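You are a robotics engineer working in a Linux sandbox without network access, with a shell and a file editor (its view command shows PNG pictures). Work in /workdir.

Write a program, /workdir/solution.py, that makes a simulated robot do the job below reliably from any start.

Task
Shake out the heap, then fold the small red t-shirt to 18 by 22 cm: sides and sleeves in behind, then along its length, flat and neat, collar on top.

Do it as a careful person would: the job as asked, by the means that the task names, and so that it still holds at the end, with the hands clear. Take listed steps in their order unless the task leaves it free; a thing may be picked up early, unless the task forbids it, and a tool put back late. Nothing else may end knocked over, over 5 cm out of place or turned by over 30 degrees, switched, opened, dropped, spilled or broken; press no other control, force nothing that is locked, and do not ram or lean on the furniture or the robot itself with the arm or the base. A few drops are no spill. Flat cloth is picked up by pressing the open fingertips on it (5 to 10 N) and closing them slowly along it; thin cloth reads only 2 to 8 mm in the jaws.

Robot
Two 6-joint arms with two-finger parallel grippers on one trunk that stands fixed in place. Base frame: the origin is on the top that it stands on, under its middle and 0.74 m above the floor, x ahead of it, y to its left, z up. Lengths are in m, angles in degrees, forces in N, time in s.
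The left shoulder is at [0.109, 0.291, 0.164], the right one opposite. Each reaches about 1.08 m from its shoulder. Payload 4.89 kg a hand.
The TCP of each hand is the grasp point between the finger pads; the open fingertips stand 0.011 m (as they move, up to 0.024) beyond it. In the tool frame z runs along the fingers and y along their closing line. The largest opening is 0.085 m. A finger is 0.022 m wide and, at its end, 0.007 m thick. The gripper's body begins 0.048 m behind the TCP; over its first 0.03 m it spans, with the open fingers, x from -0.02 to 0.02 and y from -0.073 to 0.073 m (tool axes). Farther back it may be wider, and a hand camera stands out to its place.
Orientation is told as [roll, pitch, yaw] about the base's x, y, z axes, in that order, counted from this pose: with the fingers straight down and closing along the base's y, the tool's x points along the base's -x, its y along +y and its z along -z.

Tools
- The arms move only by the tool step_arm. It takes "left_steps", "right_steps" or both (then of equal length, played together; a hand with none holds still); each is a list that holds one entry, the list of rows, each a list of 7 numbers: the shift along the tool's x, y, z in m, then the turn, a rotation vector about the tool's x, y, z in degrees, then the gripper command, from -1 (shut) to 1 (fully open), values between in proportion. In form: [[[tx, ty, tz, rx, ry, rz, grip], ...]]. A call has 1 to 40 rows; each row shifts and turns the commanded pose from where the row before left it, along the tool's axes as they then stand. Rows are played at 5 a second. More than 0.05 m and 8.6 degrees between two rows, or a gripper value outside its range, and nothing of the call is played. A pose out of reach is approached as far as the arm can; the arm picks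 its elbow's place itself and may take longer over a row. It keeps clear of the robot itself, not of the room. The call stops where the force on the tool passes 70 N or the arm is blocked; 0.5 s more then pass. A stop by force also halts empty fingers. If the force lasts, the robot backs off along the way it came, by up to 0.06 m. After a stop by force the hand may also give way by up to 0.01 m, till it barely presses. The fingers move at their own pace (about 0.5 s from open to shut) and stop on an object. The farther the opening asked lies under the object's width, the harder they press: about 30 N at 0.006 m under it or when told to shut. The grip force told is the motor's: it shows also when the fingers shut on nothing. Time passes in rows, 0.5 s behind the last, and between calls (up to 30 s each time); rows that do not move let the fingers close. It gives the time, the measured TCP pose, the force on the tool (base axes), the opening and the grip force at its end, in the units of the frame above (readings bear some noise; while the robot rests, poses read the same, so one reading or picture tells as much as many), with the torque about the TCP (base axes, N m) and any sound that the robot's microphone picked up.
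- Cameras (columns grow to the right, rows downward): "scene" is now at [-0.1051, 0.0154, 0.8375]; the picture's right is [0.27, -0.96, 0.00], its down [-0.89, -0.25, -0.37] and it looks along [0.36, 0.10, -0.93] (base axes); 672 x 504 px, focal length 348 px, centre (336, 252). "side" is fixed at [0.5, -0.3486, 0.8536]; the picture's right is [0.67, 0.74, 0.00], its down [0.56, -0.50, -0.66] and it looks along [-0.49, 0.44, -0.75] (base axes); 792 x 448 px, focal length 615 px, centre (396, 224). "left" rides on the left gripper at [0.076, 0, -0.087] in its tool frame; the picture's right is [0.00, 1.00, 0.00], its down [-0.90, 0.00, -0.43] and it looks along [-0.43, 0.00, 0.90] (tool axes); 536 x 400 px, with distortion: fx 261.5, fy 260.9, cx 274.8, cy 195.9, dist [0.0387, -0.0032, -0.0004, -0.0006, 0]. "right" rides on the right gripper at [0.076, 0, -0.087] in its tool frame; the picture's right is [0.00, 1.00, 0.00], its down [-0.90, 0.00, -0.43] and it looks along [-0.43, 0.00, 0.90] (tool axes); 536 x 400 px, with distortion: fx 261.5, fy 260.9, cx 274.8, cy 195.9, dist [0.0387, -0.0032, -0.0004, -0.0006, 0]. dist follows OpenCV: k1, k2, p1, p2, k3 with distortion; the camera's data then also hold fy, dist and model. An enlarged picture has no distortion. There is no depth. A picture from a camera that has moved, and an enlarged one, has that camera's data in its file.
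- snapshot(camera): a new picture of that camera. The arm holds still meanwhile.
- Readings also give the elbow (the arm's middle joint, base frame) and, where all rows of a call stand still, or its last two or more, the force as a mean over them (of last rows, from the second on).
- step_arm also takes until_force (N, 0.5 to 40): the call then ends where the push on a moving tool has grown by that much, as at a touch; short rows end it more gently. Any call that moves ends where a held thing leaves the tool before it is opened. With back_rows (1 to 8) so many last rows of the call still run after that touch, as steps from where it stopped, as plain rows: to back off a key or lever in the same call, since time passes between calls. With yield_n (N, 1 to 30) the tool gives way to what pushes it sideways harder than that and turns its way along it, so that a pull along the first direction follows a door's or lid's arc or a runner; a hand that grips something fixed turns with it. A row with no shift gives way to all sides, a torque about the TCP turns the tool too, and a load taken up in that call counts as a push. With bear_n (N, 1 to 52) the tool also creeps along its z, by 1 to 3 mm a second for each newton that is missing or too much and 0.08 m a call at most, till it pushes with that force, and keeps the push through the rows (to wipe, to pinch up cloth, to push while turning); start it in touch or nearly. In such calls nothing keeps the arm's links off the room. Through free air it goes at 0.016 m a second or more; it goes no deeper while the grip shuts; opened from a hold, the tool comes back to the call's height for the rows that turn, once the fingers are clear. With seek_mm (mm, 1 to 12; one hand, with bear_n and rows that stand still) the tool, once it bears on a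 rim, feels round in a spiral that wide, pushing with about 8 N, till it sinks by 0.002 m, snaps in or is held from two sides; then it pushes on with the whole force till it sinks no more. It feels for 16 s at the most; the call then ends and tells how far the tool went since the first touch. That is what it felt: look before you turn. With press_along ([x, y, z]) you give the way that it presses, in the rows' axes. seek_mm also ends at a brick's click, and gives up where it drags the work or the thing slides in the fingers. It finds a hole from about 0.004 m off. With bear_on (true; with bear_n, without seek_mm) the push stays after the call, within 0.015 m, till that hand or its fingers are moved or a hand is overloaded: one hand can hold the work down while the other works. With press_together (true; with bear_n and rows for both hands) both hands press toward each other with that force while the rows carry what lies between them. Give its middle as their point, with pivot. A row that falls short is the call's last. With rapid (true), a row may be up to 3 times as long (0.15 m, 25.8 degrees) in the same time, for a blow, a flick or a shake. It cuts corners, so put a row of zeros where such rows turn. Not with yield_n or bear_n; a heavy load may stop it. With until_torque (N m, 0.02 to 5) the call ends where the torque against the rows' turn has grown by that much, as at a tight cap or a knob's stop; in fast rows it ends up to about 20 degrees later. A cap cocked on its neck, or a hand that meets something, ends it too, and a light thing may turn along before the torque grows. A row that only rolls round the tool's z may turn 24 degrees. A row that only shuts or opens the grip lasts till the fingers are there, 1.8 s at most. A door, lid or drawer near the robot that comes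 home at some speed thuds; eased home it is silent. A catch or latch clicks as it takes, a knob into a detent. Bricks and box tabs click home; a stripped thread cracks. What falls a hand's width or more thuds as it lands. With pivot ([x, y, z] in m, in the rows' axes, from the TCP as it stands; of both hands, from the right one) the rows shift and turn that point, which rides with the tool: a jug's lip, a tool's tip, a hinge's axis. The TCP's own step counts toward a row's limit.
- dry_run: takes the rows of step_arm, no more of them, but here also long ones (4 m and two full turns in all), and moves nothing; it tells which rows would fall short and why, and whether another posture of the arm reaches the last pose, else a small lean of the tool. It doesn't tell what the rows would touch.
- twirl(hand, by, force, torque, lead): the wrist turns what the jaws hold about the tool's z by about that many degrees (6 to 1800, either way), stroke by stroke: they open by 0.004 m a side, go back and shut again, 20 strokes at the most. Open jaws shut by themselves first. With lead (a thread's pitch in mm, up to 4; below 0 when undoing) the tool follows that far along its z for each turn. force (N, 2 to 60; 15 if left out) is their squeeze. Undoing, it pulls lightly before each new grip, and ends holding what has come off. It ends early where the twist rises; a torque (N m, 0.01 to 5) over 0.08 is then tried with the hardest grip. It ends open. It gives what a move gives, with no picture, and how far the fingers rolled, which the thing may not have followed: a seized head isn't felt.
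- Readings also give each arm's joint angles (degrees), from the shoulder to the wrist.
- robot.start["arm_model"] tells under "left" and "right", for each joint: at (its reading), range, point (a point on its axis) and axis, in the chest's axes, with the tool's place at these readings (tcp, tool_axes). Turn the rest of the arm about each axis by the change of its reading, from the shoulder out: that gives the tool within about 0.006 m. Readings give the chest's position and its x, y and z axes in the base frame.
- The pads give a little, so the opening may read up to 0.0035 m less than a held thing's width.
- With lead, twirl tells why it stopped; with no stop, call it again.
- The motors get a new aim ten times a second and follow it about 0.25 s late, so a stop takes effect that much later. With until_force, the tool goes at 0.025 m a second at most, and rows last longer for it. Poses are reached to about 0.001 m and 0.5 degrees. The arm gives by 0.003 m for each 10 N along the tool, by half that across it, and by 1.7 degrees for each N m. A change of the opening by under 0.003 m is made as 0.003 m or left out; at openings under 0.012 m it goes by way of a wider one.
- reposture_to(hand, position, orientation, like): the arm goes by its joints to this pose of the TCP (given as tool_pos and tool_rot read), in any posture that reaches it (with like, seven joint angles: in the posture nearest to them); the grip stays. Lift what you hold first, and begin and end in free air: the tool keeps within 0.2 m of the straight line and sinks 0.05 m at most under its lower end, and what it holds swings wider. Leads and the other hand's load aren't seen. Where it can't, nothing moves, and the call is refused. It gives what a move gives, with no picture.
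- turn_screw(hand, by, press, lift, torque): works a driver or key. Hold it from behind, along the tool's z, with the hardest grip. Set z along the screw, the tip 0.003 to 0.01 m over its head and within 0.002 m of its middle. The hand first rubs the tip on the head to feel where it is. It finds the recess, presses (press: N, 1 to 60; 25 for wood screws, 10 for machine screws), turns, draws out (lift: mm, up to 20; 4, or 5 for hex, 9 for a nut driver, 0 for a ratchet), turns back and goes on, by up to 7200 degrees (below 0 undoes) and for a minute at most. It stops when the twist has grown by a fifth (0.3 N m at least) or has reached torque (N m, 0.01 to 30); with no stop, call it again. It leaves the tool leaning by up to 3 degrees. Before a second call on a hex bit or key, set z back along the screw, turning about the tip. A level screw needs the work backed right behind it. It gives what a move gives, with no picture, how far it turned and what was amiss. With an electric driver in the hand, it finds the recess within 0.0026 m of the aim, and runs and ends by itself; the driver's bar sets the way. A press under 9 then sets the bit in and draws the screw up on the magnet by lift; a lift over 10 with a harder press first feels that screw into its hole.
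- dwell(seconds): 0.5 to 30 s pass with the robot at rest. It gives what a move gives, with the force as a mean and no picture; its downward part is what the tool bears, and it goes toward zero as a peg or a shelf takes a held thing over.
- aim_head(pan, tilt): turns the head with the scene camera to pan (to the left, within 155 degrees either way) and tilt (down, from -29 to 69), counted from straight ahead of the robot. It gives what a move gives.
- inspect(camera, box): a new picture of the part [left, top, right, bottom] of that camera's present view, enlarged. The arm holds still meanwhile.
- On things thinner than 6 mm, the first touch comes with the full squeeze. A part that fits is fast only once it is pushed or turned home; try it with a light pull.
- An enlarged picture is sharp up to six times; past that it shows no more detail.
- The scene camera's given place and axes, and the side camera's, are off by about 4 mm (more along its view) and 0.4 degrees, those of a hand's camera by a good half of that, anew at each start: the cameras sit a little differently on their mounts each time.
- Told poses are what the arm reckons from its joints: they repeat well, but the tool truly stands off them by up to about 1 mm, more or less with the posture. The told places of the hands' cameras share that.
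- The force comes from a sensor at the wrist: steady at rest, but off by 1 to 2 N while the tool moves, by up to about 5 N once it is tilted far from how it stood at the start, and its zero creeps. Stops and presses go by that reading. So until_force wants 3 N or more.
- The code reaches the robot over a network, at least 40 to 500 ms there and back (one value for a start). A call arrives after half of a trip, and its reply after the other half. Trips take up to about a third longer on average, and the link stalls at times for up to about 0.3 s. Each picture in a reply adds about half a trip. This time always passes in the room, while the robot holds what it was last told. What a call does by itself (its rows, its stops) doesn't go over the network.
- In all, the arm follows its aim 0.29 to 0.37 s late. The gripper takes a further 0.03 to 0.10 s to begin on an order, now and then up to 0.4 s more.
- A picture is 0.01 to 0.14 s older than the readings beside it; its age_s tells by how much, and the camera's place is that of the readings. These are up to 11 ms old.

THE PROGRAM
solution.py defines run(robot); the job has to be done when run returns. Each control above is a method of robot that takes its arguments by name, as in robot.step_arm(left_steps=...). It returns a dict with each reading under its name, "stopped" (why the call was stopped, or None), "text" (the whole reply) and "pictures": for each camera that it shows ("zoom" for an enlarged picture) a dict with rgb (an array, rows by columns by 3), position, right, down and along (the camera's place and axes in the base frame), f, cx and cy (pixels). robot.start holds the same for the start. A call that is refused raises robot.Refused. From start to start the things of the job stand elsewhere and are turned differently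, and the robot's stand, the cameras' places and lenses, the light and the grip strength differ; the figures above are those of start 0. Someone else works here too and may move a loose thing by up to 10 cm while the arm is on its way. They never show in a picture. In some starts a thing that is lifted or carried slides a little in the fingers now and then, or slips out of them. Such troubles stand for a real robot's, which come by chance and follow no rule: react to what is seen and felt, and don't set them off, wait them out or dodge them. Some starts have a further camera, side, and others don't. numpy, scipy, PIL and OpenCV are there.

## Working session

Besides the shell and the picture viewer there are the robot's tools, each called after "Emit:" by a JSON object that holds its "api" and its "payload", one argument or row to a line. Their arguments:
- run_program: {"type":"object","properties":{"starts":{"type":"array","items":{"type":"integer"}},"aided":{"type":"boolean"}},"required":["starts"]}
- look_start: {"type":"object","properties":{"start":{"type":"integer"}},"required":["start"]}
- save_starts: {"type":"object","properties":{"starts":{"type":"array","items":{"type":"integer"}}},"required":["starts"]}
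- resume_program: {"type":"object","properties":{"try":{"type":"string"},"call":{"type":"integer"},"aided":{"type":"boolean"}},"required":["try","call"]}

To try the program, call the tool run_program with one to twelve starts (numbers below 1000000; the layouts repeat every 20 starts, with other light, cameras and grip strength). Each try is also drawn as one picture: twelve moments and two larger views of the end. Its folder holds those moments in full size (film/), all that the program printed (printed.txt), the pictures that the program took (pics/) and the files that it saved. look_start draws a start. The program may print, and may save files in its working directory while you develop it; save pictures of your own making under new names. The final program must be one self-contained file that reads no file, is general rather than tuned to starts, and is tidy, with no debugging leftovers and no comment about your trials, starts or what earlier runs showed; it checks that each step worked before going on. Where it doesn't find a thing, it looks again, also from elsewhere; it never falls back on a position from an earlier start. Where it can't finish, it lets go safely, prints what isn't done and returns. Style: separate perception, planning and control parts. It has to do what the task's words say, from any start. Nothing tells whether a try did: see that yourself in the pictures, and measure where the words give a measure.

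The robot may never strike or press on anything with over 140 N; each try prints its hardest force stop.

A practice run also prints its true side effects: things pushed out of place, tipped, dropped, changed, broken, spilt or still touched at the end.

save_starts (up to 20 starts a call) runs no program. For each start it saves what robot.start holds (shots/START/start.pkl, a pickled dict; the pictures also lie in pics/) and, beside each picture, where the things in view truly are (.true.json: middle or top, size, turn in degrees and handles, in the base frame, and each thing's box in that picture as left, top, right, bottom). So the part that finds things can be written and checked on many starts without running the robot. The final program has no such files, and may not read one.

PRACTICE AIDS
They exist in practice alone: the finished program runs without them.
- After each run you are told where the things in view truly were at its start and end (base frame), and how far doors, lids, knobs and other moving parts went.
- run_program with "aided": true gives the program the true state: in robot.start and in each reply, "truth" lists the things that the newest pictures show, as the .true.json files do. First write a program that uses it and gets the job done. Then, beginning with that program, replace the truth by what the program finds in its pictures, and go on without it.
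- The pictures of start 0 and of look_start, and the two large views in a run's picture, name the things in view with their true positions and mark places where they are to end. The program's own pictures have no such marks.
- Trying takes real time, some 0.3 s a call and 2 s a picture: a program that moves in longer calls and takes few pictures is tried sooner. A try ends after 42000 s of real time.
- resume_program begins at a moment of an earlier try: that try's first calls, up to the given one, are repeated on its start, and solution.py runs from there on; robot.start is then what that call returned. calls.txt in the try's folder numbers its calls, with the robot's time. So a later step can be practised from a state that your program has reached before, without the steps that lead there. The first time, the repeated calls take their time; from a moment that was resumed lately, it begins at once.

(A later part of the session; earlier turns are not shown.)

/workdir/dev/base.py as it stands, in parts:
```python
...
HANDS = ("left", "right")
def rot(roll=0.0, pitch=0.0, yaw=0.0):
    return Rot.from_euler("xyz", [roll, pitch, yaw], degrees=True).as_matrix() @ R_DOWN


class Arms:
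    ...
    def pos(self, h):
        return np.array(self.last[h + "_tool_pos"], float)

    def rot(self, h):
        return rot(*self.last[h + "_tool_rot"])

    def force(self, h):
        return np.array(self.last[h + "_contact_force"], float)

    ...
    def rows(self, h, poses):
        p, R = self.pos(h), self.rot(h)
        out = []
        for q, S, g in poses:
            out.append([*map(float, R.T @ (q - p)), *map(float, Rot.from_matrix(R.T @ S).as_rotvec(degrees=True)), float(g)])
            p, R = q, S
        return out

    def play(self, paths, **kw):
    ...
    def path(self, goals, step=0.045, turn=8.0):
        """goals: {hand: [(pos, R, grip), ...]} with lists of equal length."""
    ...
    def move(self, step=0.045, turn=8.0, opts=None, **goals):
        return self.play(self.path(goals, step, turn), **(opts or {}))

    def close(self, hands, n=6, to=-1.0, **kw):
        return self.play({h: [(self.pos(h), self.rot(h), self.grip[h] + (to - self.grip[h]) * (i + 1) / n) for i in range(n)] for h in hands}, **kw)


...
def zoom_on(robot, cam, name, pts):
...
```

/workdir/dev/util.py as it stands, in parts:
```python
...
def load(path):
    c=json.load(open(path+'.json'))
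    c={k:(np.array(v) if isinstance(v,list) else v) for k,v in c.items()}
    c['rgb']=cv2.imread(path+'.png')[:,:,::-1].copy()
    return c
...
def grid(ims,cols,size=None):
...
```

View /workdir/dev/v.jpg

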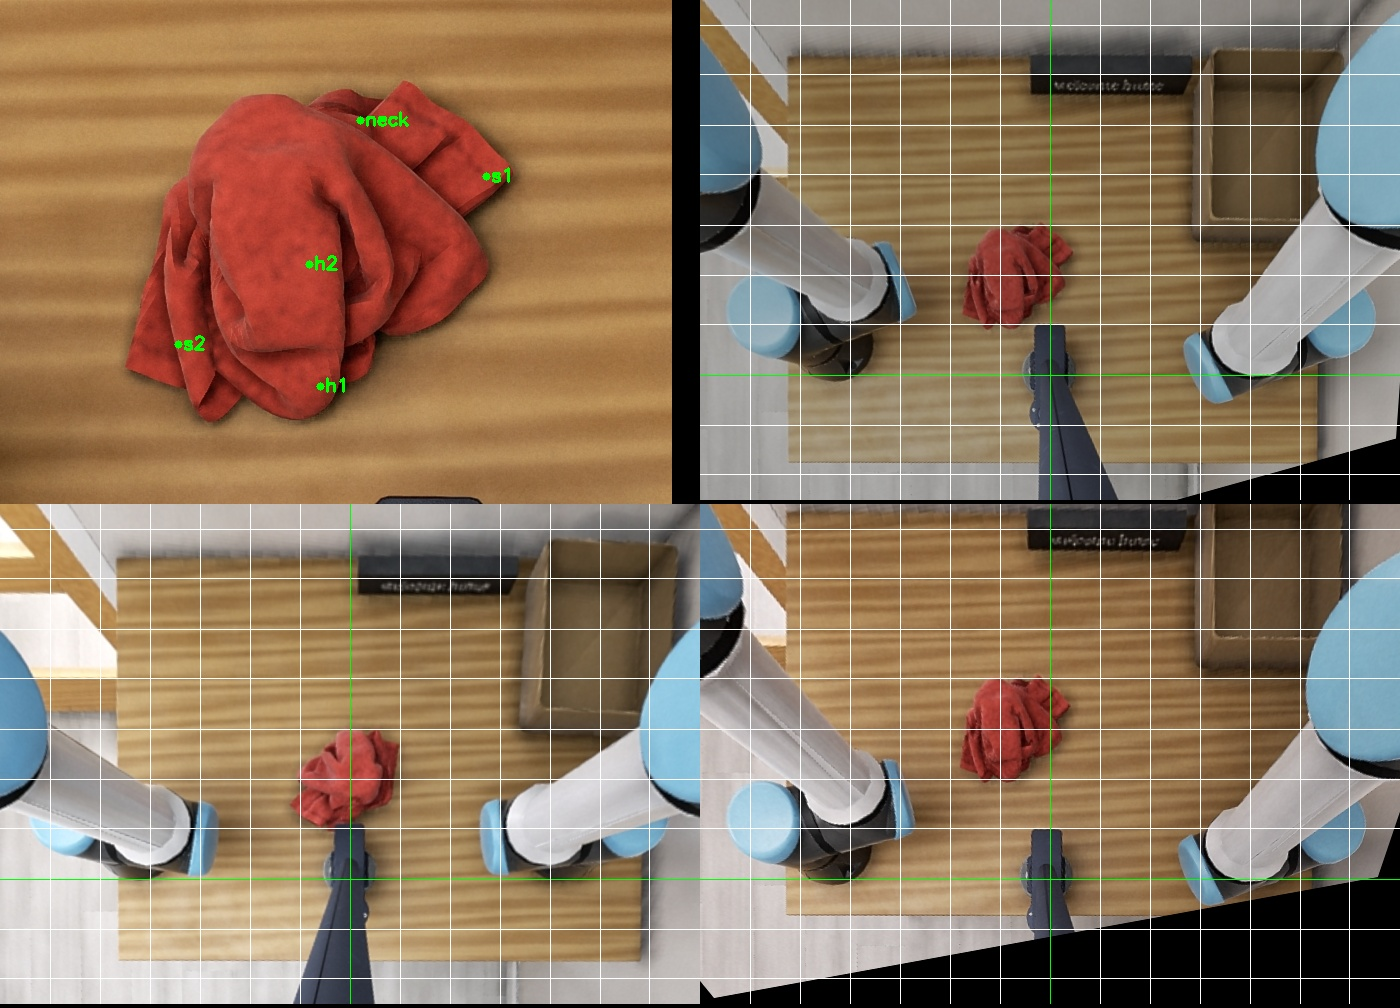

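```bash
cd /workdir; python3 -c "
import sys; sys.path.insert(0,'dev')
from util import *
c=load('runs/003_start2/pics/003_zoom')
for u,v in [(512,172),(408,82),(462,215),(127,372),(185,388),(160,240),(213,420),(490,262)]:
    d=c['along']+c['right']*(u-c['cx'])/c['f']+c['down']*(v-c['cy'])/c['f']
    p=c['position']+d*(0.005-c['position'][2])/d[2]
    print(u,v,p.round(3),(p-[0.238,0.07,0]).round(3))
"
cat > dev/e2.py <<'EOF'

def tip(w):
    return 0.011 + math.sqrt(0.0571 ** 2 - (w / 2 - 0.005) ** 2) - 0.043

def g_of(w):
    return 2 * w / 0.085 - 1

def truth(r):
    for t in r.get("truth", []):
        if "shirt" in t["name"]:
            print("TRUTH", r["clock"], t)
            return t

def snap(robot, name):
    r = robot.snapshot(camera=name)
    truth(r)
    return r["pictures"][name]

def run(robot):
    A = Arms(robot)
    x = robot.start["left_tool_pos"][0]
    var = {0.4682: 0, 0.4733: 1, 0.5064: 2, 0.5197: 3}[x]
    print("variant", var, time.time())
    T = truth(robot.start)
    c = np.array(T["centre"][:2])
    s = 1 if T["neck"][0] > c[0] else -1
    robot.aim_head(pan=0, tilt=55)
    p1 = c + s * np.array([0.050, -0.098])
    p2 = c + s * np.array([-0.058, 0.090])
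    pr, pl = (p1, p2) if s > 0 else (p2, p1)
    yaw = {0: -60, 1: 20, 2: -60, 3: 20}[var]
    w = 0.04
    R = rot(yaw=yaw)
    hands = {"left": pl, "right": pr}
    A.move(**{h: [([*p, 0.16], R, g_of(w)), ([*p, tip(w) + 0.012], R, g_of(w))] for h, p in hands.items()})
    A.move(**{h: [([*p, tip(w) + 0.0], R, g_of(w))] for h, p in hands.items()}, step=0.006)
    A.close(HANDS, n=4 if var < 2 else 2)
    xh = 0.3
    A.move(left=[([*pl, 0.1], R, -1), ([xh, 0.05 + 0.2, 0.55], rot(), -1)], right=[([*pr, 0.1], R, -1), ([xh, 0.05 - 0.2, 0.55], rot(), -1)])
    robot.aim_head(pan=0, tilt=50)
    snap(robot, "scene")
    for k in range(8):
        d = 0.22 + 0.015 * k
        A.move(left=[([xh, 0.05 + d, 0.55], None, -1)], right=[([xh, 0.05 - d, 0.55], None, -1)])
        if A.force("right")[1] - A.force("left")[1] > 5:
            break
    snap(robot, "scene")
    d -= 0.015
    if var in (0, 3):
        offs = [(0, 0.0), (0, 0.08), (0, 0.08), (0, -0.05), (0, -0.05), (0, 0.08), (0, 0.08), (0, -0.05), (0, -0.05), (0, 0)]
    else:
        offs = [(0, 0.0), (0.07, 0), (0.07, 0), (-0.07, 0), (-0.07, 0), (0.07, 0), (0.07, 0), (-0.07, 0), (-0.07, 0), (0, 0)]
    A.play({h: [(np.array([xh + a, 0.05 + sg * d, 0.55 + b]), rot(), -1) for a, b in offs] for h, sg in (("left", 1), ("right", -1))}, rapid=True)
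    snap(robot, "scene")
    A.move(**{h: [([0.16, 0.05 + sg * d, 0.5], None, -1), ([0.16, 0.05 + sg * d, 0.4], None, -1), ([0.5, 0.05 + sg * d, 0.06], None, -1), ([0.52, 0.05 + sg * d, 0.035], None, -1)] for h, sg in (("left", 1), ("right", -1))})
    snap(robot, "scene")
    A.close(HANDS, n=1, to=0)
    A.move(**{h: [(A.pos(h) + [0, 0, 0.1], None, 0), ([0.45, sg * 0.35, 0.4], None, 0)] for h, sg in (("left", 1), ("right", -1))})
    cam = snap(robot, "scene")
    zoom_on(robot, cam, "scene", [[0.05, 0.4, 0], [0.05, -0.3, 0], [0.62, 0.4, 0], [0.62, -0.3, 0]])
    print("end", time.time())
EOF
cat dev/base.py dev/e2.py > solution.py
```

```text
512 172 [ 0.288 -0.043  0.005] [ 0.05  -0.113  0.005]
408 82 [0.348 0.02  0.005] [ 0.11  -0.05   0.005]
462 215 [ 0.26  -0.013  0.005] [ 0.022 -0.083  0.005]
127 372 [0.166 0.173 0.005] [-0.072  0.103  0.005]
185 388 [0.157 0.14  0.005] [-0.081  0.07   0.005]
160 240 [0.244 0.162 0.005] [0.006 0.092 0.005]
213 420 [0.139 0.124 0.005] [-0.099  0.054  0.005]
490 262 [ 0.231 -0.029  0.005] [-0.007 -0.099  0.005]
```

Emit:
{"api": "run_program", "payload": {
  "starts": [4,7,1,3],
  "aided": true
}}

```text
start 4: the program crashed; ended at 15 s after 7 calls; force stops 0; side effects: wj tee is still touched; picture: runs/004_start4/film.png
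truly, at the start (base frame, m): small red t-shirt middle [0.238, 0.07, 0.032], its own corners (two of the hem, then the upper outer ends) [[0.159, 0.066, 0.001], [0.231, 0.075, 0.001], [0.287, -0.028, 0.001], [0.183, 0.147, 0.001]], the middle of its top edge [0.322, 0.048, 0.005], 20% lying open; welcome sign middle [0.617, -0.114, 0.025], turned -90.0 degrees; ironing basket middle [0.507, -0.414, 0.045], turned -1.0 degrees
truly, at the end (base frame, m): small red t-shirt middle [0.295, 0.044, 0.424], its own corners (two of the hem, then the upper outer ends) [[0.313, 0.182, 0.226], [0.267, -0.115, 0.245], [0.3, -0.149, 0.528], [0.317, 0.246, 0.534]], the middle of its top edge [0.329, 0.03, 0.428], 18% lying open
variant 0 1798451367.8090868
TRUTH 0.0 {'name': 'small red t-shirt', 'centre': [0.238, 0.07, 0.032], 'corners': [[0.286, -0.047, 0.008], [0.336, 0.026, 0.002], [0.167, 0.17, 0.004], [0.137, 0.121, 0.004]], 'top_z': 0.111, 'own_corners': [[0.159, 0.066, 0.001], [0.231, 0.075, 0.001], [0.287, -0.028, 0.001], [0.183, 0.147, 0.001]], 'lies_open': 0.2, 'neck': [0.322, 0.048, 0.005]}
step 12 rows {} real 13.2 clock 4.3 stopped None []
    left [0.1791, 0.1606, 0.035] [0.1, 0.1, -60.0] F [0.0, -0.3, 0.4] w 0.0403 0.2 [37.4, -13.6, 0.0, 153.5, 139.9, 90.1, -22.6]
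    right [0.2873, -0.0274, 0.0355] [-0.1, 0.2, -60.1] F [-0.2, -0.6, 0.6] w 0.0403 0.0 [42.6, 11.5, 0.0, 129.1, 140.5, 89.8, 102.7]
step 3 rows {} real 33.4 clock 5.7 stopped None []
    left [0.1804, 0.16, 0.0238] [0.1, 0.0, -59.9] F [-0.1, -0.5, 2.5] w 0.0403 0.2 [37.3, -10.7, 0.0, 154.4, 143.7, 90.1, -22.6]
    right [0.2888, -0.0274, 0.0251] [0.3, -0.3, -60.1] F [-0.1, -0.4, 4.2] w 0.0403 0.6 [42.8, 13.0, 0.0, 129.6, 142.8, 90.3, 102.8]
step 4 rows {} real 99.1 clock 9.3 stopped None []
    left [0.1815, 0.1597, 0.0249] [0.0, -0.5, -59.9] F [-12.2, 8.0, 58.7] w 0.0026 42.5 [36.9, -11.1, 0.0, 154.5, 143.9, 89.8, -23.0]
    right [0.2898, -0.027, 0.0267] [0.5, -0.2, -60.1] F [-0.8, -0.2, 12.5] w 0.004 42.3 [42.7, 12.8, 0.0, 129.6, 142.9, 90.3, 102.9]
step 13 rows {} real 105.9 clock 13.5 stopped None []
    left [0.3021, 0.2465, 0.5484] [0.3, 0.5, -0.3] F [-0.2, -0.6, -0.3] w 0.0026 43.4 [9.1, -20.6, 0.0, 74.8, 53.7, 90.2, 8.8]
    right [0.3025, -0.1489, 0.5468] [-0.2, 0.5, -0.1] F [0.2, 0.0, -0.4] w 0.004 42.7 [26.6, -12.3, 0.0, 69.8, 57.0, 90.0, 26.6]
Traceback (most recent call last):
  File "solution.py", line 139, in run
    snap(robot, "scene")
    ~~~~^^^^^^^^^^^^^^^^
  File "solution.py", line 114, in snap
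    truth(r)
    ~~~~~^^^
  File "solution.py", line 109, in truth
    print("TRUTH", r["clock"], t)
                   ~^^^^^^^^^
KeyError: 'clock'

start 7: the program crashed; ended at 19 s after 7 calls; force stops 0; side effects: wj tee is still touched; picture: runs/004_start7/film.png
truly, at the start (base frame, m): small red t-shirt middle [0.238, 0.07, 0.032], its own corners (two of the hem, then the upper outer ends) [[0.159, 0.066, 0.001], [0.231, 0.075, 0.001], [0.287, -0.028, 0.001], [0.183, 0.147, 0.001]], the middle of its top edge [0.322, 0.048, 0.005], 20% lying open; welcome sign middle [0.617, -0.114, 0.025], turned -90.0 degrees
truly, at the end (base frame, m): small red t-shirt middle [0.297, 0.036, 0.399], its own corners (two of the hem, then the upper outer ends) [[0.29, 0.166, 0.198], [0.29, -0.13, 0.232], [0.31, -0.15, 0.525], [0.299, 0.251, 0.502]], the middle of its top edge [0.347, 0.024, 0.403], 21% lying open
variant 1 1798451367.9097912
TRUTH 0.0 {'name': 'small red t-shirt', 'centre': [0.238, 0.07, 0.032], 'corners': [[0.286, -0.047, 0.008], [0.336, 0.026, 0.002], [0.167, 0.17, 0.004], [0.137, 0.121, 0.004]], 'top_z': 0.111, 'own_corners': [[0.159, 0.066, 0.001], [0.231, 0.075, 0.001], [0.287, -0.028, 0.001], [0.183, 0.147, 0.001]], 'lies_open': 0.2, 'neck': [0.322, 0.048, 0.005]}
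step 13 rows {} real 16.9 clock 4.7 stopped None []
    left [0.1795, 0.1605, 0.0353] [0.1, -0.1, 19.9] F [0.3, -0.2, 0.8] w 0.0405 0.0 [37.4, -13.6, 0.0, 153.5, 139.8, 90.1, 57.3]
    right [0.2874, -0.0281, 0.0353] [0.0, 0.2, 19.9] F [-0.4, -0.3, 0.8] w 0.0399 0.2 [42.6, 11.5, 0.0, 129.1, 140.3, 89.9, 22.7]
step 3 rows {} real 34.7 clock 6.1 stopped None []
    left [0.1808, 0.1587, 0.0261] [-0.5, -0.1, 19.8] F [-0.9, -1.1, 10.3] w 0.0417 1.6 [37.2, -11.3, 0.0, 154.4, 143.6, 89.8, 57.1]
    right [0.2883, -0.0277, 0.0253] [0.3, 0.0, 19.9] F [-1.3, -1.1, 6.0] w 0.0399 0.5 [42.5, 12.8, 0.0, 129.7, 142.6, 89.7, 22.5]
step 4 rows {} real 229.0 clock 13.5 stopped None []
    left [0.1819, 0.1585, 0.0274] [-0.7, 0.1, 20.2] F [1.7, -3.2, 15.6] w 0.0027 7.2 [36.9, -11.6, 0.0, 154.2, 143.1, 89.5, 57.1]
    right [0.2888, -0.0268, 0.0268] [0.0, -0.6, 20.2] F [-0.3, 0.6, 10.2] w 0.0036 28.2 [42.8, 12.7, 0.0, 129.7, 143.1, 90.2, 22.6]
step 13 rows {} real 75.8 clock 17.0 stopped None []
    left [0.3006, 0.2458, 0.5453] [0.4, 0.2, 0.1] F [0.2, -0.1, -0.5] w 0.0024 7.2 [9.4, -21.0, 0.0, 75.6, 54.3, 90.4, 9.5]
    right [0.3026, -0.1501, 0.5465] [-0.2, 0.6, 0.0] F [-0.4, 0.3, -0.6] w 0.0033 28.2 [26.3, -12.3, 0.0, 69.9, 56.9, 89.9, 26.3]
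Traceback (most recent call last):
  File "solution.py", line 139, in run
    snap(robot, "scene")
    ~~~~^^^^^^^^^^^^^^^^
  File "solution.py", line 114, in snap
    truth(r)
    ~~~~~^^^
  File "solution.py", line 109, in truth
    print("TRUTH", r["clock"], t)
                   ~^^^^^^^^^
KeyError: 'clock'

start 1: the program crashed; ended at 16 s after 7 calls; force stops 0; side effects: wj tee is still touched; picture: runs/004_start1/film.png
truly, at the start (base frame, m): small red t-shirt middle [0.232, 0.052, 0.032], its own corners (two of the hem, then the upper outer ends) [[0.311, 0.056, 0.001], [0.239, 0.047, 0.001], [0.183, 0.15, 0.001], [0.287, -0.025, 0.001]], the middle of its top edge [0.148, 0.074, 0.005], 20% lying open; welcome sign middle [0.617, -0.114, 0.025], turned -90.0 degrees; ironing basket middle [0.472, -0.413, 0.045], turned 2.0 degrees
truly, at the end (base frame, m): small red t-shirt middle [0.306, 0.055, 0.425], its own corners (two of the hem, then the upper outer ends) [[0.287, -0.081, 0.23], [0.334, 0.214, 0.243], [0.299, 0.249, 0.529], [0.285, -0.147, 0.536]], the middle of its top edge [0.267, 0.065, 0.427], 20% lying open
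variant 2 1798451365.871382
TRUTH 0.0 {'name': 'small red t-shirt', 'centre': [0.232, 0.052, 0.032], 'corners': [[0.303, -0.048, 0.004], [0.333, 0.0, 0.004], [0.185, 0.169, 0.008], [0.134, 0.096, 0.002]], 'top_z': 0.111, 'own_corners': [[0.311, 0.056, 0.001], [0.239, 0.047, 0.001], [0.183, 0.15, 0.001], [0.287, -0.025, 0.001]], 'lies_open': 0.2, 'neck': [0.148, 0.074, 0.005]}
step 13 rows {} real 33.6 clock 5.5 stopped None []
    left [0.183, 0.1501, 0.0348] [-0.1, -0.2, -59.9] F [-0.7, -0.3, 0.6] w 0.0406 0.0 [38.5, -11.4, 0.0, 152.2, 140.9, 89.9, -21.4]
    right [0.2899, -0.0379, 0.0353] [0.0, 0.2, -60.1] F [-0.2, -0.3, 0.2] w 0.0402 0.0 [41.4, 10.6, 0.0, 130.4, 140.9, 89.8, 101.5]
step 3 rows {} real 37.4 clock 7.0 stopped None []
    left [0.1825, 0.1498, 0.0248] [0.0, 0.3, -59.9] F [-0.6, 0.7, 6.8] w 0.0406 0.6 [38.8, -8.8, 0.0, 152.7, 143.7, 90.1, -21.1]
    right [0.2901, -0.038, 0.0242] [-0.1, 0.1, -60.1] F [-0.6, 0.6, 3.3] w 0.0406 0.2 [41.4, 12.2, 0.0, 130.8, 142.9, 89.9, 101.5]
step 2 rows {} real 77.0 clock 9.8 stopped None []
    left [0.1827, 0.1494, 0.0268] [0.1, 0.0, -59.9] F [-0.4, -0.7, 9.2] w 0.0039 38.7 [38.9, -9.2, 0.0, 152.7, 143.5, 90.1, -21.0]
    right [0.2908, -0.0379, 0.0253] [0.2, 0.0, -60.0] F [-3.1, -3.1, 16.7] w 0.0031 32.5 [41.4, 12.0, 0.0, 130.9, 143.1, 90.1, 101.5]
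step 13 rows {} real 102.3 clock 14.1 stopped None []
    left [0.2997, 0.2487, 0.5464] [0.0, 0.2, -0.2] F [-0.4, -0.1, -0.9] w 0.0039 38.6 [8.5, -21.3, 0.0, 75.6, 54.0, 90.0, 8.3]
    right [0.2995, -0.1473, 0.5483] [0.0, 0.2, -0.2] F [0.2, 0.6, -0.6] w 0.0031 32.7 [27.0, -12.5, 0.0, 69.8, 57.2, 90.0, 27.2]
Traceback (most recent call last):
  File "solution.py", line 139, in run
    snap(robot, "scene")
    ~~~~^^^^^^^^^^^^^^^^
  File "solution.py", line 114, in snap
    truth(r)
    ~~~~~^^^
  File "solution.py", line 109, in truth
    print("TRUTH", r["clock"], t)
                   ~^^^^^^^^^
KeyError: 'clock'

start 3: the program crashed; ended at 18 s after 7 calls; force stops 0; side effects: wj tee is still touched; picture: runs/004_start3/film.png
truly, at the start (base frame, m): small red t-shirt middle [0.232, 0.052, 0.032], its own corners (two of the hem, then the upper outer ends) [[0.311, 0.056, 0.001], [0.239, 0.047, 0.001], [0.183, 0.15, 0.001], [0.287, -0.025, 0.001]], the middle of its top edge [0.148, 0.074, 0.005], 20% lying open; welcome sign middle [0.617, -0.114, 0.025], turned -90.0 degrees
truly, at the end (base frame, m): small red t-shirt middle [0.306, 0.062, 0.392], its own corners (two of the hem, then the upper outer ends) [[0.318, -0.074, 0.196], [0.301, 0.226, 0.225], [0.296, 0.247, 0.516], [0.3, -0.148, 0.5]], the middle of its top edge [0.233, 0.082, 0.399], 24% lying open
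variant 3 1798451366.6020062
TRUTH 0.0 {'name': 'small red t-shirt', 'centre': [0.232, 0.052, 0.032], 'corners': [[0.303, -0.048, 0.004], [0.333, 0.001, 0.004], [0.184, 0.169, 0.008], [0.134, 0.096, 0.002]], 'top_z': 0.111, 'own_corners': [[0.311, 0.056, 0.001], [0.239, 0.047, 0.001], [0.183, 0.15, 0.001], [0.287, -0.025, 0.001]], 'lies_open': 0.2, 'neck': [0.148, 0.074, 0.005]}
step 13 rows {} real 19.1 clock 4.8 stopped None []
    left [0.1819, 0.1504, 0.0355] [0.0, 0.0, 20.1] F [0.9, -0.2, -0.5] w 0.0404 0.1 [38.7, -11.6, 0.0, 152.1, 140.6, 90.0, 58.9]
    right [0.2894, -0.0383, 0.0357] [0.1, 0.0, 19.9] F [-0.1, 0.0, 0.4] w 0.0408 0.0 [41.4, 10.5, 0.0, 130.4, 140.9, 90.0, 21.6]
step 3 rows {} real 33.1 clock 6.2 stopped None []
    left [0.1827, 0.149, 0.0255] [-0.3, 0.0, 20.1] F [-0.1, 0.2, 7.4] w 0.0408 0.5 [38.7, -9.0, 0.0, 153.0, 144.2, 89.8, 58.8]
    right [0.2898, -0.0374, 0.0263] [0.5, -0.1, 20.0] F [-2.7, -0.2, 10.5] w 0.042 1.4 [41.3, 11.8, 0.0, 131.0, 143.0, 89.6, 21.3]
step 2 rows {} real 202.3 clock 12.7 stopped None []
    left [0.1835, 0.1482, 0.0272] [-0.5, 0.1, 19.9] F [1.2, -1.2, 11.3] w 0.0052 4.7 [38.6, -9.3, 0.0, 152.7, 143.7, 89.6, 58.5]
    right [0.291, -0.0362, 0.0284] [0.3, -0.3, 20.3] F [-2.8, 2.9, 15.7] w 0.0028 6.1 [41.5, 11.7, 0.0, 130.6, 142.7, 89.8, 21.2]
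step 13 rows {} real 64.3 clock 16.1 stopped None []
    left [0.2994, 0.247, 0.5462] [0.5, 0.2, 0.0] F [0.4, -0.5, -1.1] w 0.0044 2.9 [9.3, -21.2, 0.0, 75.5, 54.1, 90.5, 9.3]
    right [0.3, -0.1474, 0.5449] [-0.3, 0.2, -0.2] F [-0.1, 0.0, -0.5] w 0.0028 5.8 [27.1, -12.6, 0.0, 70.5, 57.5, 90.2, 27.3]
Traceback (most recent call last):
  File "solution.py", line 139, in run
    snap(robot, "scene")
    ~~~~^^^^^^^^^^^^^^^^
  File "solution.py", line 114, in snap
    truth(r)
    ~~~~~^^^
  File "solution.py", line 109, in truth
    print("TRUTH", r["clock"], t)
                   ~^^^^^^^^^
KeyError: 'clock'
```

```bash
cd /workdir; ls runs/004_start4/pics runs/004_start4/film; python3 -c "
import sys,glob; sys.path.insert(0,'dev')
from util import *
ims=[cv2.imread(sorted(glob.glob(f'runs/004_start{s}/pics/*scene.png'))[-1]) for s in (4,7,1,3)]
cv2.imwrite('dev/v.jpg',grid([i[:330,130:570] for i in ims],2,(800,600)))
"
```

```text
runs/004_start4/film:
00_0s.png
01_0s.png
02_6s.png
03_6s.png
04_6s.png
05_14s.png
06_14s.png
07_15s.png
08_15s.png
09_15s.png
10_15s.png
11_15s.png

runs/004_start4/pics:
000_left.json
000_left.png
000_right.json
000_right.png
000_scene.json
000_scene.png
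000_side.json
000_side.png
009_scene.json
009_scene.png
```

View /workdir/dev/v.jpg

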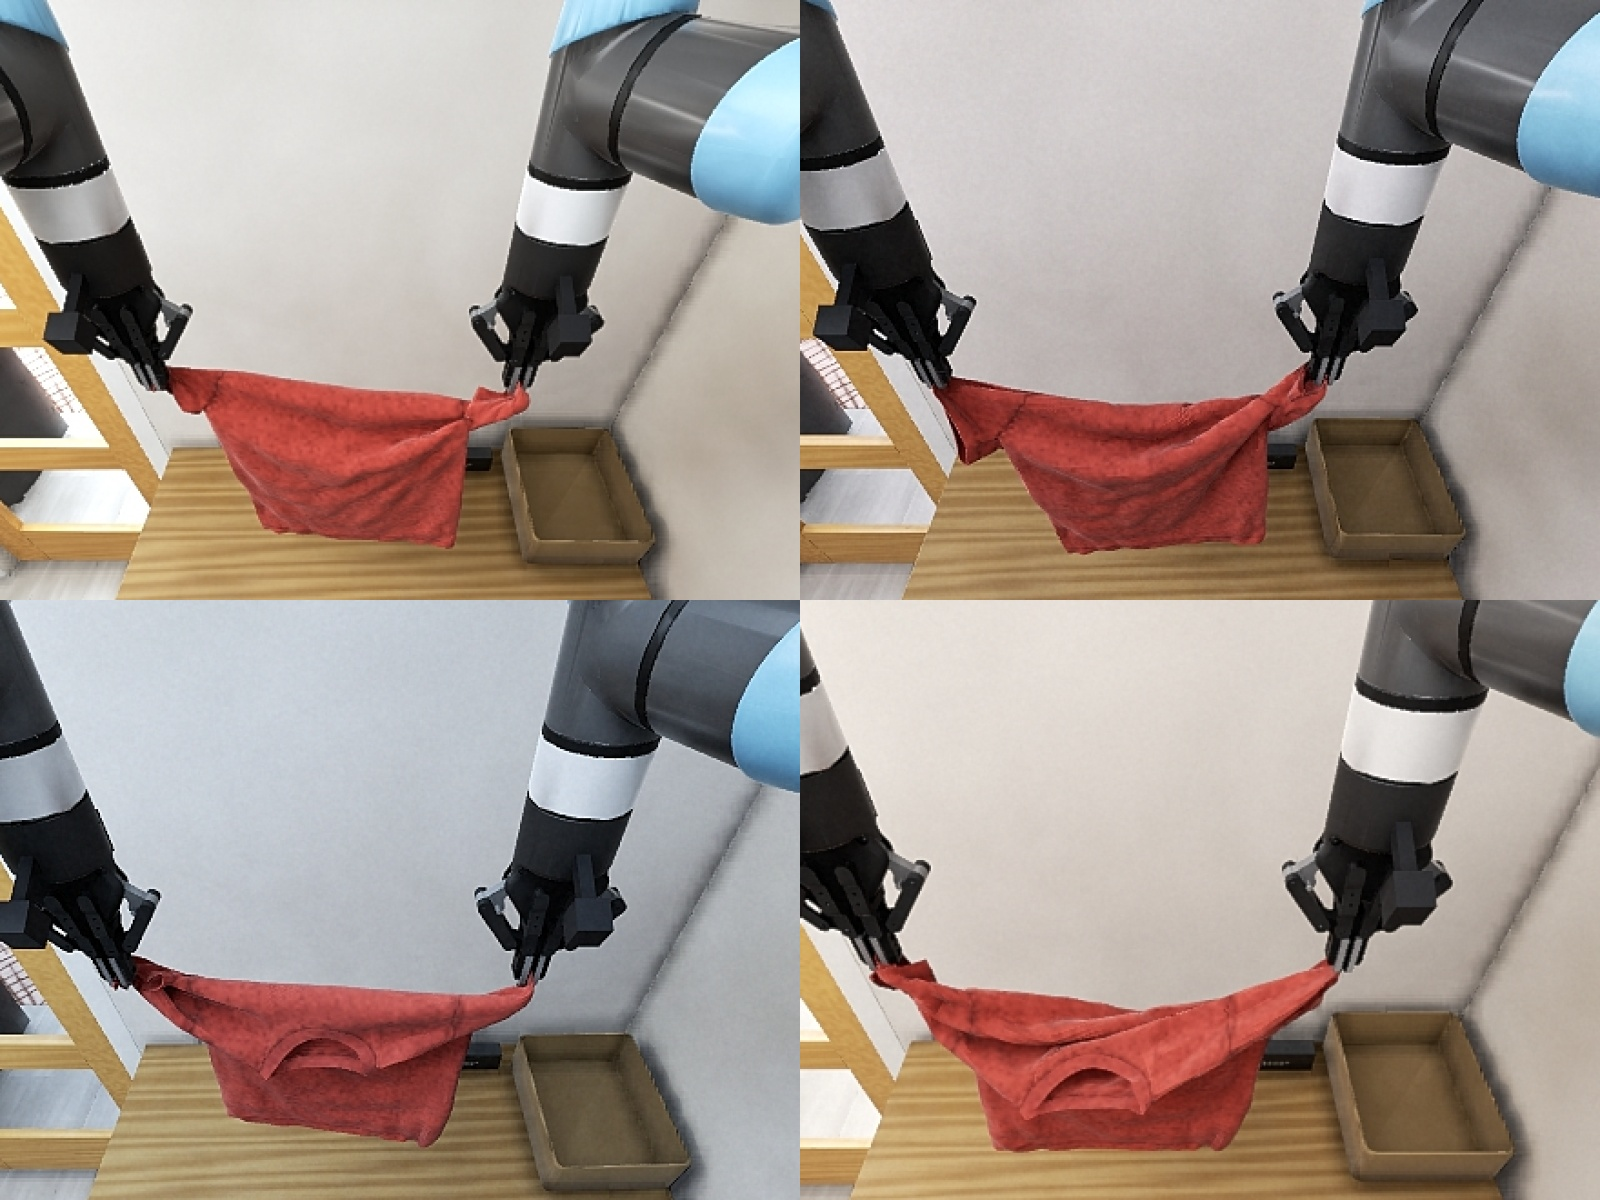

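```bash
cd /workdir; cat > dev/e3.py <<'EOF'

def run(robot):
    A = Arms(robot)
    for pan, tilt in ((-45, 45), (-90, 45), (60, 45), (0, 60)):
        robot.aim_head(pan=pan, tilt=tilt)
        robot.snapshot(camera="scene")
    A.move(left=[([0.42, 0.25, 0.3], rot(), 0)], right=[([0.42, -0.15, 0.3], rot(), 0)])
    def dry(name, **goals):
        args = {h + "_steps": [A.rows(h, [(np.array(p, float), R, 0) for p, R in P])] for h, P in goals.items()}
        try:
            r = robot.dry_run(**args)
            print(name, "|", r["text"].replace("\n", " / "), [k for k in r if k != "text"])
        except robot.Refused as e:
            print(name, "refused", e)
    D = rot()
    for p in [(0.11, 0.17), (0.11, 0.2), (0.11, 0.23), (0.14, 0.23), (0.27, 0.27), (0.27, 0.32), (0.12, 0.0), (0.16, 0.0)]:
        dry("L%s" % (p,), left=[((*p, 0.15), D), ((*p, 0.025), D)])
    for dx in (0.10, 0.12, 0.14, 0.16):
        for y in (0.27, -0.17):
            a, b = 0.345 - dx / 2, 0.345 + dx / 2
            dry("Lnear %s %s" % (dx, y), left=[((a, y + .2, 0.2), D), ((a, y, 0.2), D), ((a, y, 0.025), D)], right=[((b, y - .2, 0.2), rot(yaw=90)), ((b, y, 0.2), rot(yaw=179)), ((b, y, 0.025), rot(yaw=179))])
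            dry("Rnear %s %s" % (dx, y), right=[((a, min(y, 0), 0.2), D), ((a, y, 0.2), D), ((a, y, 0.025), D)], left=[((b, y + .2, 0.2), rot(yaw=-90)), ((b, y, 0.2), rot(yaw=-179)), ((b, y, 0.025), rot(yaw=-179))])
    for yaw, nm in ((90, "Lnear"), (-90, "Rnear")):
        xl, xr = (0.2, 0.49) if yaw > 0 else (0.49, 0.2)
        P = [(0.1, 0.5), (0.25, 0.5), (0.25, 0.42), (0.1, 0.27), (-0.14, 0.04)]
        dry("lay " + nm, left=[((xl, y, z), rot(yaw=yaw)) for y, z in P], right=[((xr, y, z), rot(yaw=yaw)) for y, z in P])
EOF
cat dev/base.py dev/e3.py > solution.py
```

```text
(no output)
```

Emit:
{"api": "run_program", "payload": {
  "starts": [0],
  "aided": true
}}

```text
start 0: the program ran to its end; ended at 11 s after 35 calls; force stops 0; side effects: none; picture: runs/005_start0/film.png
truly, at the start (base frame, m): small red t-shirt middle [0.188, 0.07, 0.032], its own corners (two of the hem, then the upper outer ends) [[0.109, 0.066, 0.001], [0.181, 0.075, 0.001], [0.237, -0.028, 0.001], [0.133, 0.147, 0.001]], the middle of its top edge [0.272, 0.048, 0.005], 20% lying open; welcome sign middle [0.567, -0.114, 0.025], turned -90.0 degrees
truly, at the end (base frame, m): small red t-shirt middle [0.188, 0.07, 0.032], its own corners (two of the hem, then the upper outer ends) [[0.109, 0.066, 0.001], [0.181, 0.075, 0.001], [0.237, -0.028, 0.001], [0.133, 0.147, 0.001]], the middle of its top edge [0.272, 0.048, 0.005], 20% lying open; welcome sign middle [0.567, -0.114, 0.025], turned -90.0 degrees; ironing basket middle [0.41, -0.398, 0.045], turned -1.0 degrees
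all short: row 2, 3 (row 2: the arm would meet the other arm; short by 0.039 m and 17.0 degrees; another posture of the arm reaches the last pose) / right hand would fall short: row 2 (row 2: the arm would meet the other arm; short by 0.038 m and 0.0 degrees; another posture of the arm reaches the last pose) ['stopped', 'left hand would fall short', 'right hand would fall short', 'truth', 'pictures']
Lnear 0.14 -0.17 | left hand would fall short: row 2 (row 2: the arm would meet the other arm; short by 0.027 m and 0.0 degrees; another posture of the arm reaches the last pose) / right hand would fall short: row 2 (row 2: the arm would meet the other arm; short by 0.013 m and 6.0 degrees; another posture of the arm reaches the last pose) ['stopped', 'left hand would fall short', 'right hand would fall short', 'truth', 'pictures']
Rnear 0.14 -0.17 | every row is in reach ['stopped', 'every row is in reach', 'truth', 'pictures']
Lnear 0.16 0.27 | left hand would fall short: row 2, 3 (row 2: the arm would meet the robot's body; short by 0.17 m and 0.0 degrees; another posture of the arm reaches the last pose) ['stopped', 'left hand would fall short', 'truth', 'pictures']
Rnear 0.16 0.27 | left hand would fall short: row 2, 3 (row 2: the arm would meet the other arm; short by 0.031 m and 14.0 degrees; another posture of the arm reaches the last pose) / right hand would fall short: row 2 (row 2: the arm would meet the other arm; short by 0.049 m and 0.0 degrees; another posture of the arm reaches the last pose) ['stopped', 'left hand would fall short', 'right hand would fall short', 'truth', 'pictures']
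Lnear 0.16 -0.17 | left hand would fall short: row 2 (row 2: the arm would meet the other arm; short by 0.012 m and 0.0 degrees; another posture of the arm reaches the last pose) / right hand would fall short: row 2 (row 2: the arm would meet the other arm; short by 0.013 m and 6.0 degrees; another posture of the arm reaches the last pose) ['stopped', 'left hand would fall short', 'right hand would fall short', 'truth', 'pictures']
Rnear 0.16 -0.17 | every row is in reach ['stopped', 'every row is in reach', 'truth', 'pictures']
lay Lnear | right hand would fall short: row 2, 3 (row 2: joint 3 at its end (1 is at the shoulder); short by 0.127 m and 0.0 degrees; another posture of the arm reaches the last pose) ['stopped', 'right hand would fall short', 'truth', 'pictures']
lay Rnear | every row is in reach ['stopped', 'every row is in reach', 'truth', 'pictures']
```

```bash
cd /workdir; cut -c1-420 runs/005_start0/printed.txt; python3 -c "
import sys,glob; sys.path.insert(0,'dev')
from util import *
ims=[cv2.imread(f) for f in sorted(glob.glob(f'runs/005_start0/pics/*scene.png'))[1:]]
cv2.imwrite('dev/v.jpg',grid(ims,2))
"; ls runs/005_start0/pics
```

```text
step 6 rows {} real 3.3 clock 10.1 stopped None []
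    left [0.4191, 0.2501, 0.2998] [0.1, 0.0, 0.1] F [-0.1, 0.8, 0.4] w 0.0425 0.0 [5.7, -15.9, 0.0, 110.4, 94.5, 90.1, 5.8]
    right [0.4198, -0.1502, 0.3002] [0.1, 0.1, 0.1] F [0.7, 0.4, -0.5] w 0.0429 0.3 [19.5, -8.2, 0.0, 104.4, 96.2, 89.9, 19.4]
L(0.11, 0.17) | every row is in reach ['stopped', 'every row is in reach', 'truth', 'pictures']
L(0.11, 0.2) | left hand would fall short: row 2 (row 2: the arm would meet the robot's body; short by 0.029 m and 0.0 degrees; no clear posture reaches the last pose from here; it does with the tool turned by [0.0, 15.0, 0.0] degrees about the base axes) ['stopped', 'left hand would fall short', 'truth', 'pictures']
L(0.11, 0.23) | left hand would fall short: row 2 (row 2: the arm would meet the robot's body; short by 0.105 m and 0.0 degrees; no clear posture reaches the last pose from here; it does with the tool turned by [11.0, 11.0, 0.0] degrees about the base axes) ['stopped', 'left hand would fall short', 'truth', 'pictures']
L(0.14, 0.23) | left hand would fall short: row 2 (row 2: the arm would meet the robot's body; short by 0.096 m and 0.0 degrees; no clear posture reaches the last pose from here; it does with the tool turned by [11.0, 11.0, 0.0] degrees about the base axes) ['stopped', 'left hand would fall short', 'truth', 'pictures']
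L(0.27, 0.27) | every row is in reach ['stopped', 'every row is in reach', 'truth', 'pictures']
L(0.27, 0.32) | left hand would fall short: row 2 (row 2: the arm would meet the robot's body; short by 0.021 m and 0.0 degrees; no clear posture reaches the last pose from here; it does with the tool turned by [-11.0, 11.0, 0.0] degrees about the base axes) ['stopped', 'left hand would fall short', 'truth', 'pictures']
L(0.12, 0.0) | every row is in reach ['stopped', 'every row is in reach', 'truth', 'pictures']
L(0.16, 0.0) | every row is in reach ['stopped', 'every row is in reach', 'truth', 'pictures']
Lnear 0.1 0.27 | every row is in reach ['stopped', 'every row is in reach', 'truth', 'pictures']
Rnear 0.1 0.27 | left hand would fall short: row 2 (row 2: the arm would meet the other arm; short by 0.04 m and 18.0 degrees; another posture of the arm reaches the last pose) / right hand would fall short: row 2 (row 2: the arm would meet the other arm; short by 0.038 m and 0.0 degrees; another posture of the arm reaches the last pose) ['stopped', 'left hand would fall short', 'right hand would fall short', 'truth'
Lnear 0.1 -0.17 | left hand would fall short: row 2 (row 2: the arm would meet the other arm; short by 0.033 m and 0.0 degrees; another posture of the arm reaches the last pose) / right hand would fall short: row 2 (row 2: the arm would meet the other arm; short by 0.024 m and 11.0 degrees; another posture of the arm reaches the last pose) ['stopped', 'left hand would fall short', 'right hand would fall short', 'trut
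Rnear 0.1 -0.17 | left hand would fall short: row 2, 3 (row 2: the arm would meet the other arm; short by 0.005 m and 2.0 degrees; no clear posture reaches the last pose from here; it does with the tool turned by [0.0, -15.0, 0.0] degrees about the base axes) ['stopped', 'left hand would fall short', 'truth', 'pictures']
Lnear 0.12 0.27 | every row is in reach ['stopped', 'every row is in reach', 'truth', 'pictures']
Rnear 0.12 0.27 | left hand would fall short: row 2 (row 2: the arm would meet the other arm; short by 0.04 m and 18.0 degrees; another posture of the arm reaches the last pose) / right hand would fall short: row 2 (row 2: the arm would meet the other arm; short by 0.038 m and 0.0 degrees; another posture of the arm reaches the last pose) ['stopped', 'left hand would fall short', 'right hand would fall short', 'truth
Lnear 0.12 -0.17 | left hand would fall short: row 2 (row 2: the arm would meet the other arm; short by 0.03 m and 0.0 degrees; another posture of the arm reaches the last pose) / right hand would fall short: row 2 (row 2: the arm would meet the other arm; short by 0.023 m and 10.0 degrees; another posture of the arm reaches the last pose) ['stopped', 'left hand would fall short', 'right hand would fall short', 'trut
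Rnear 0.12 -0.17 | every row is in reach ['stopped', 'every row is in reach', 'truth', 'pictures']
Lnear 0.14 0.27 | every row is in reach ['stopped', 'every row is in reach', 'truth', 'pictures']
Rnear 0.14 0.27 | left hand would fall short: row 2, 3 (row 2: the arm would meet the other arm; short by 0.039 m and 17.0 degrees; another posture of the arm reaches the last pose) / right hand would fall short: row 2 (row 2: the arm would meet the other arm; short by 0.038 m and 0.0 degrees; another posture of the arm reaches the last pose) ['stopped', 'left hand would fall short', 'right hand would fall short', 't
Lnear 0.14 -0.17 | left hand would fall short: row 2 (row 2: the arm would meet the other arm; short by 0.027 m and 0.0 degrees; another posture of the arm reaches the last pose) / right hand would fall short: row 2 (row 2: the arm would meet the other arm; short by 0.013 m and 6.0 degrees; another posture of the arm reaches the last pose) ['stopped', 'left hand would fall short', 'right hand would fall short', 'trut
Rnear 0.14 -0.17 | every row is in reach ['stopped', 'every row is in reach', 'truth', 'pictures']
Lnear 0.16 0.27 | left hand would fall short: row 2, 3 (row 2: the arm would meet the robot's body; short by 0.17 m and 0.0 degrees; another posture of the arm reaches the last pose) ['stopped', 'left hand would fall short', 'truth', 'pictures']
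Rnear 0.16 0.27 | left hand would fall short: row 2, 3 (row 2: the arm would meet the other arm; short by 0.031 m and 14.0 degrees; another posture of the arm reaches the last pose) / right hand would fall short: row 2 (row 2: the arm would meet the other arm; short by 0.049 m and 0.0 degrees; another posture of the arm reaches the last pose) ['stopped', 'left hand would fall short', 'right hand would fall short', 't
Lnear 0.16 -0.17 | left hand would fall short: row 2 (row 2: the arm would meet the other arm; short by 0.012 m and 0.0 degrees; another posture of the arm reaches the last pose) / right hand would fall short: row 2 (row 2: the arm would meet the other arm; short by 0.013 m and 6.0 degrees; another posture of the arm reaches the last pose) ['stopped', 'left hand would fall short', 'right hand would fall short', 'trut
Rnear 0.16 -0.17 | every row is in reach ['stopped', 'every row is in reach', 'truth', 'pictures']
lay Lnear | right hand would fall short: row 2, 3 (row 2: joint 3 at its end (1 is at the shoulder); short by 0.127 m and 0.0 degrees; another posture of the arm reaches the last pose) ['stopped', 'right hand would fall short', 'truth', 'pictures']
lay Rnear | every row is in reach ['stopped', 'every row is in reach', 'truth', 'pictures']
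000_left.json
000_left.png
000_right.json
000_right.png
000_scene.json
000_scene.png
000_side.json
000_side.png
002_scene.json
002_scene.png
004_scene.json
004_scene.png
006_scene.json
006_scene.png
008_scene.json
008_scene.png
```

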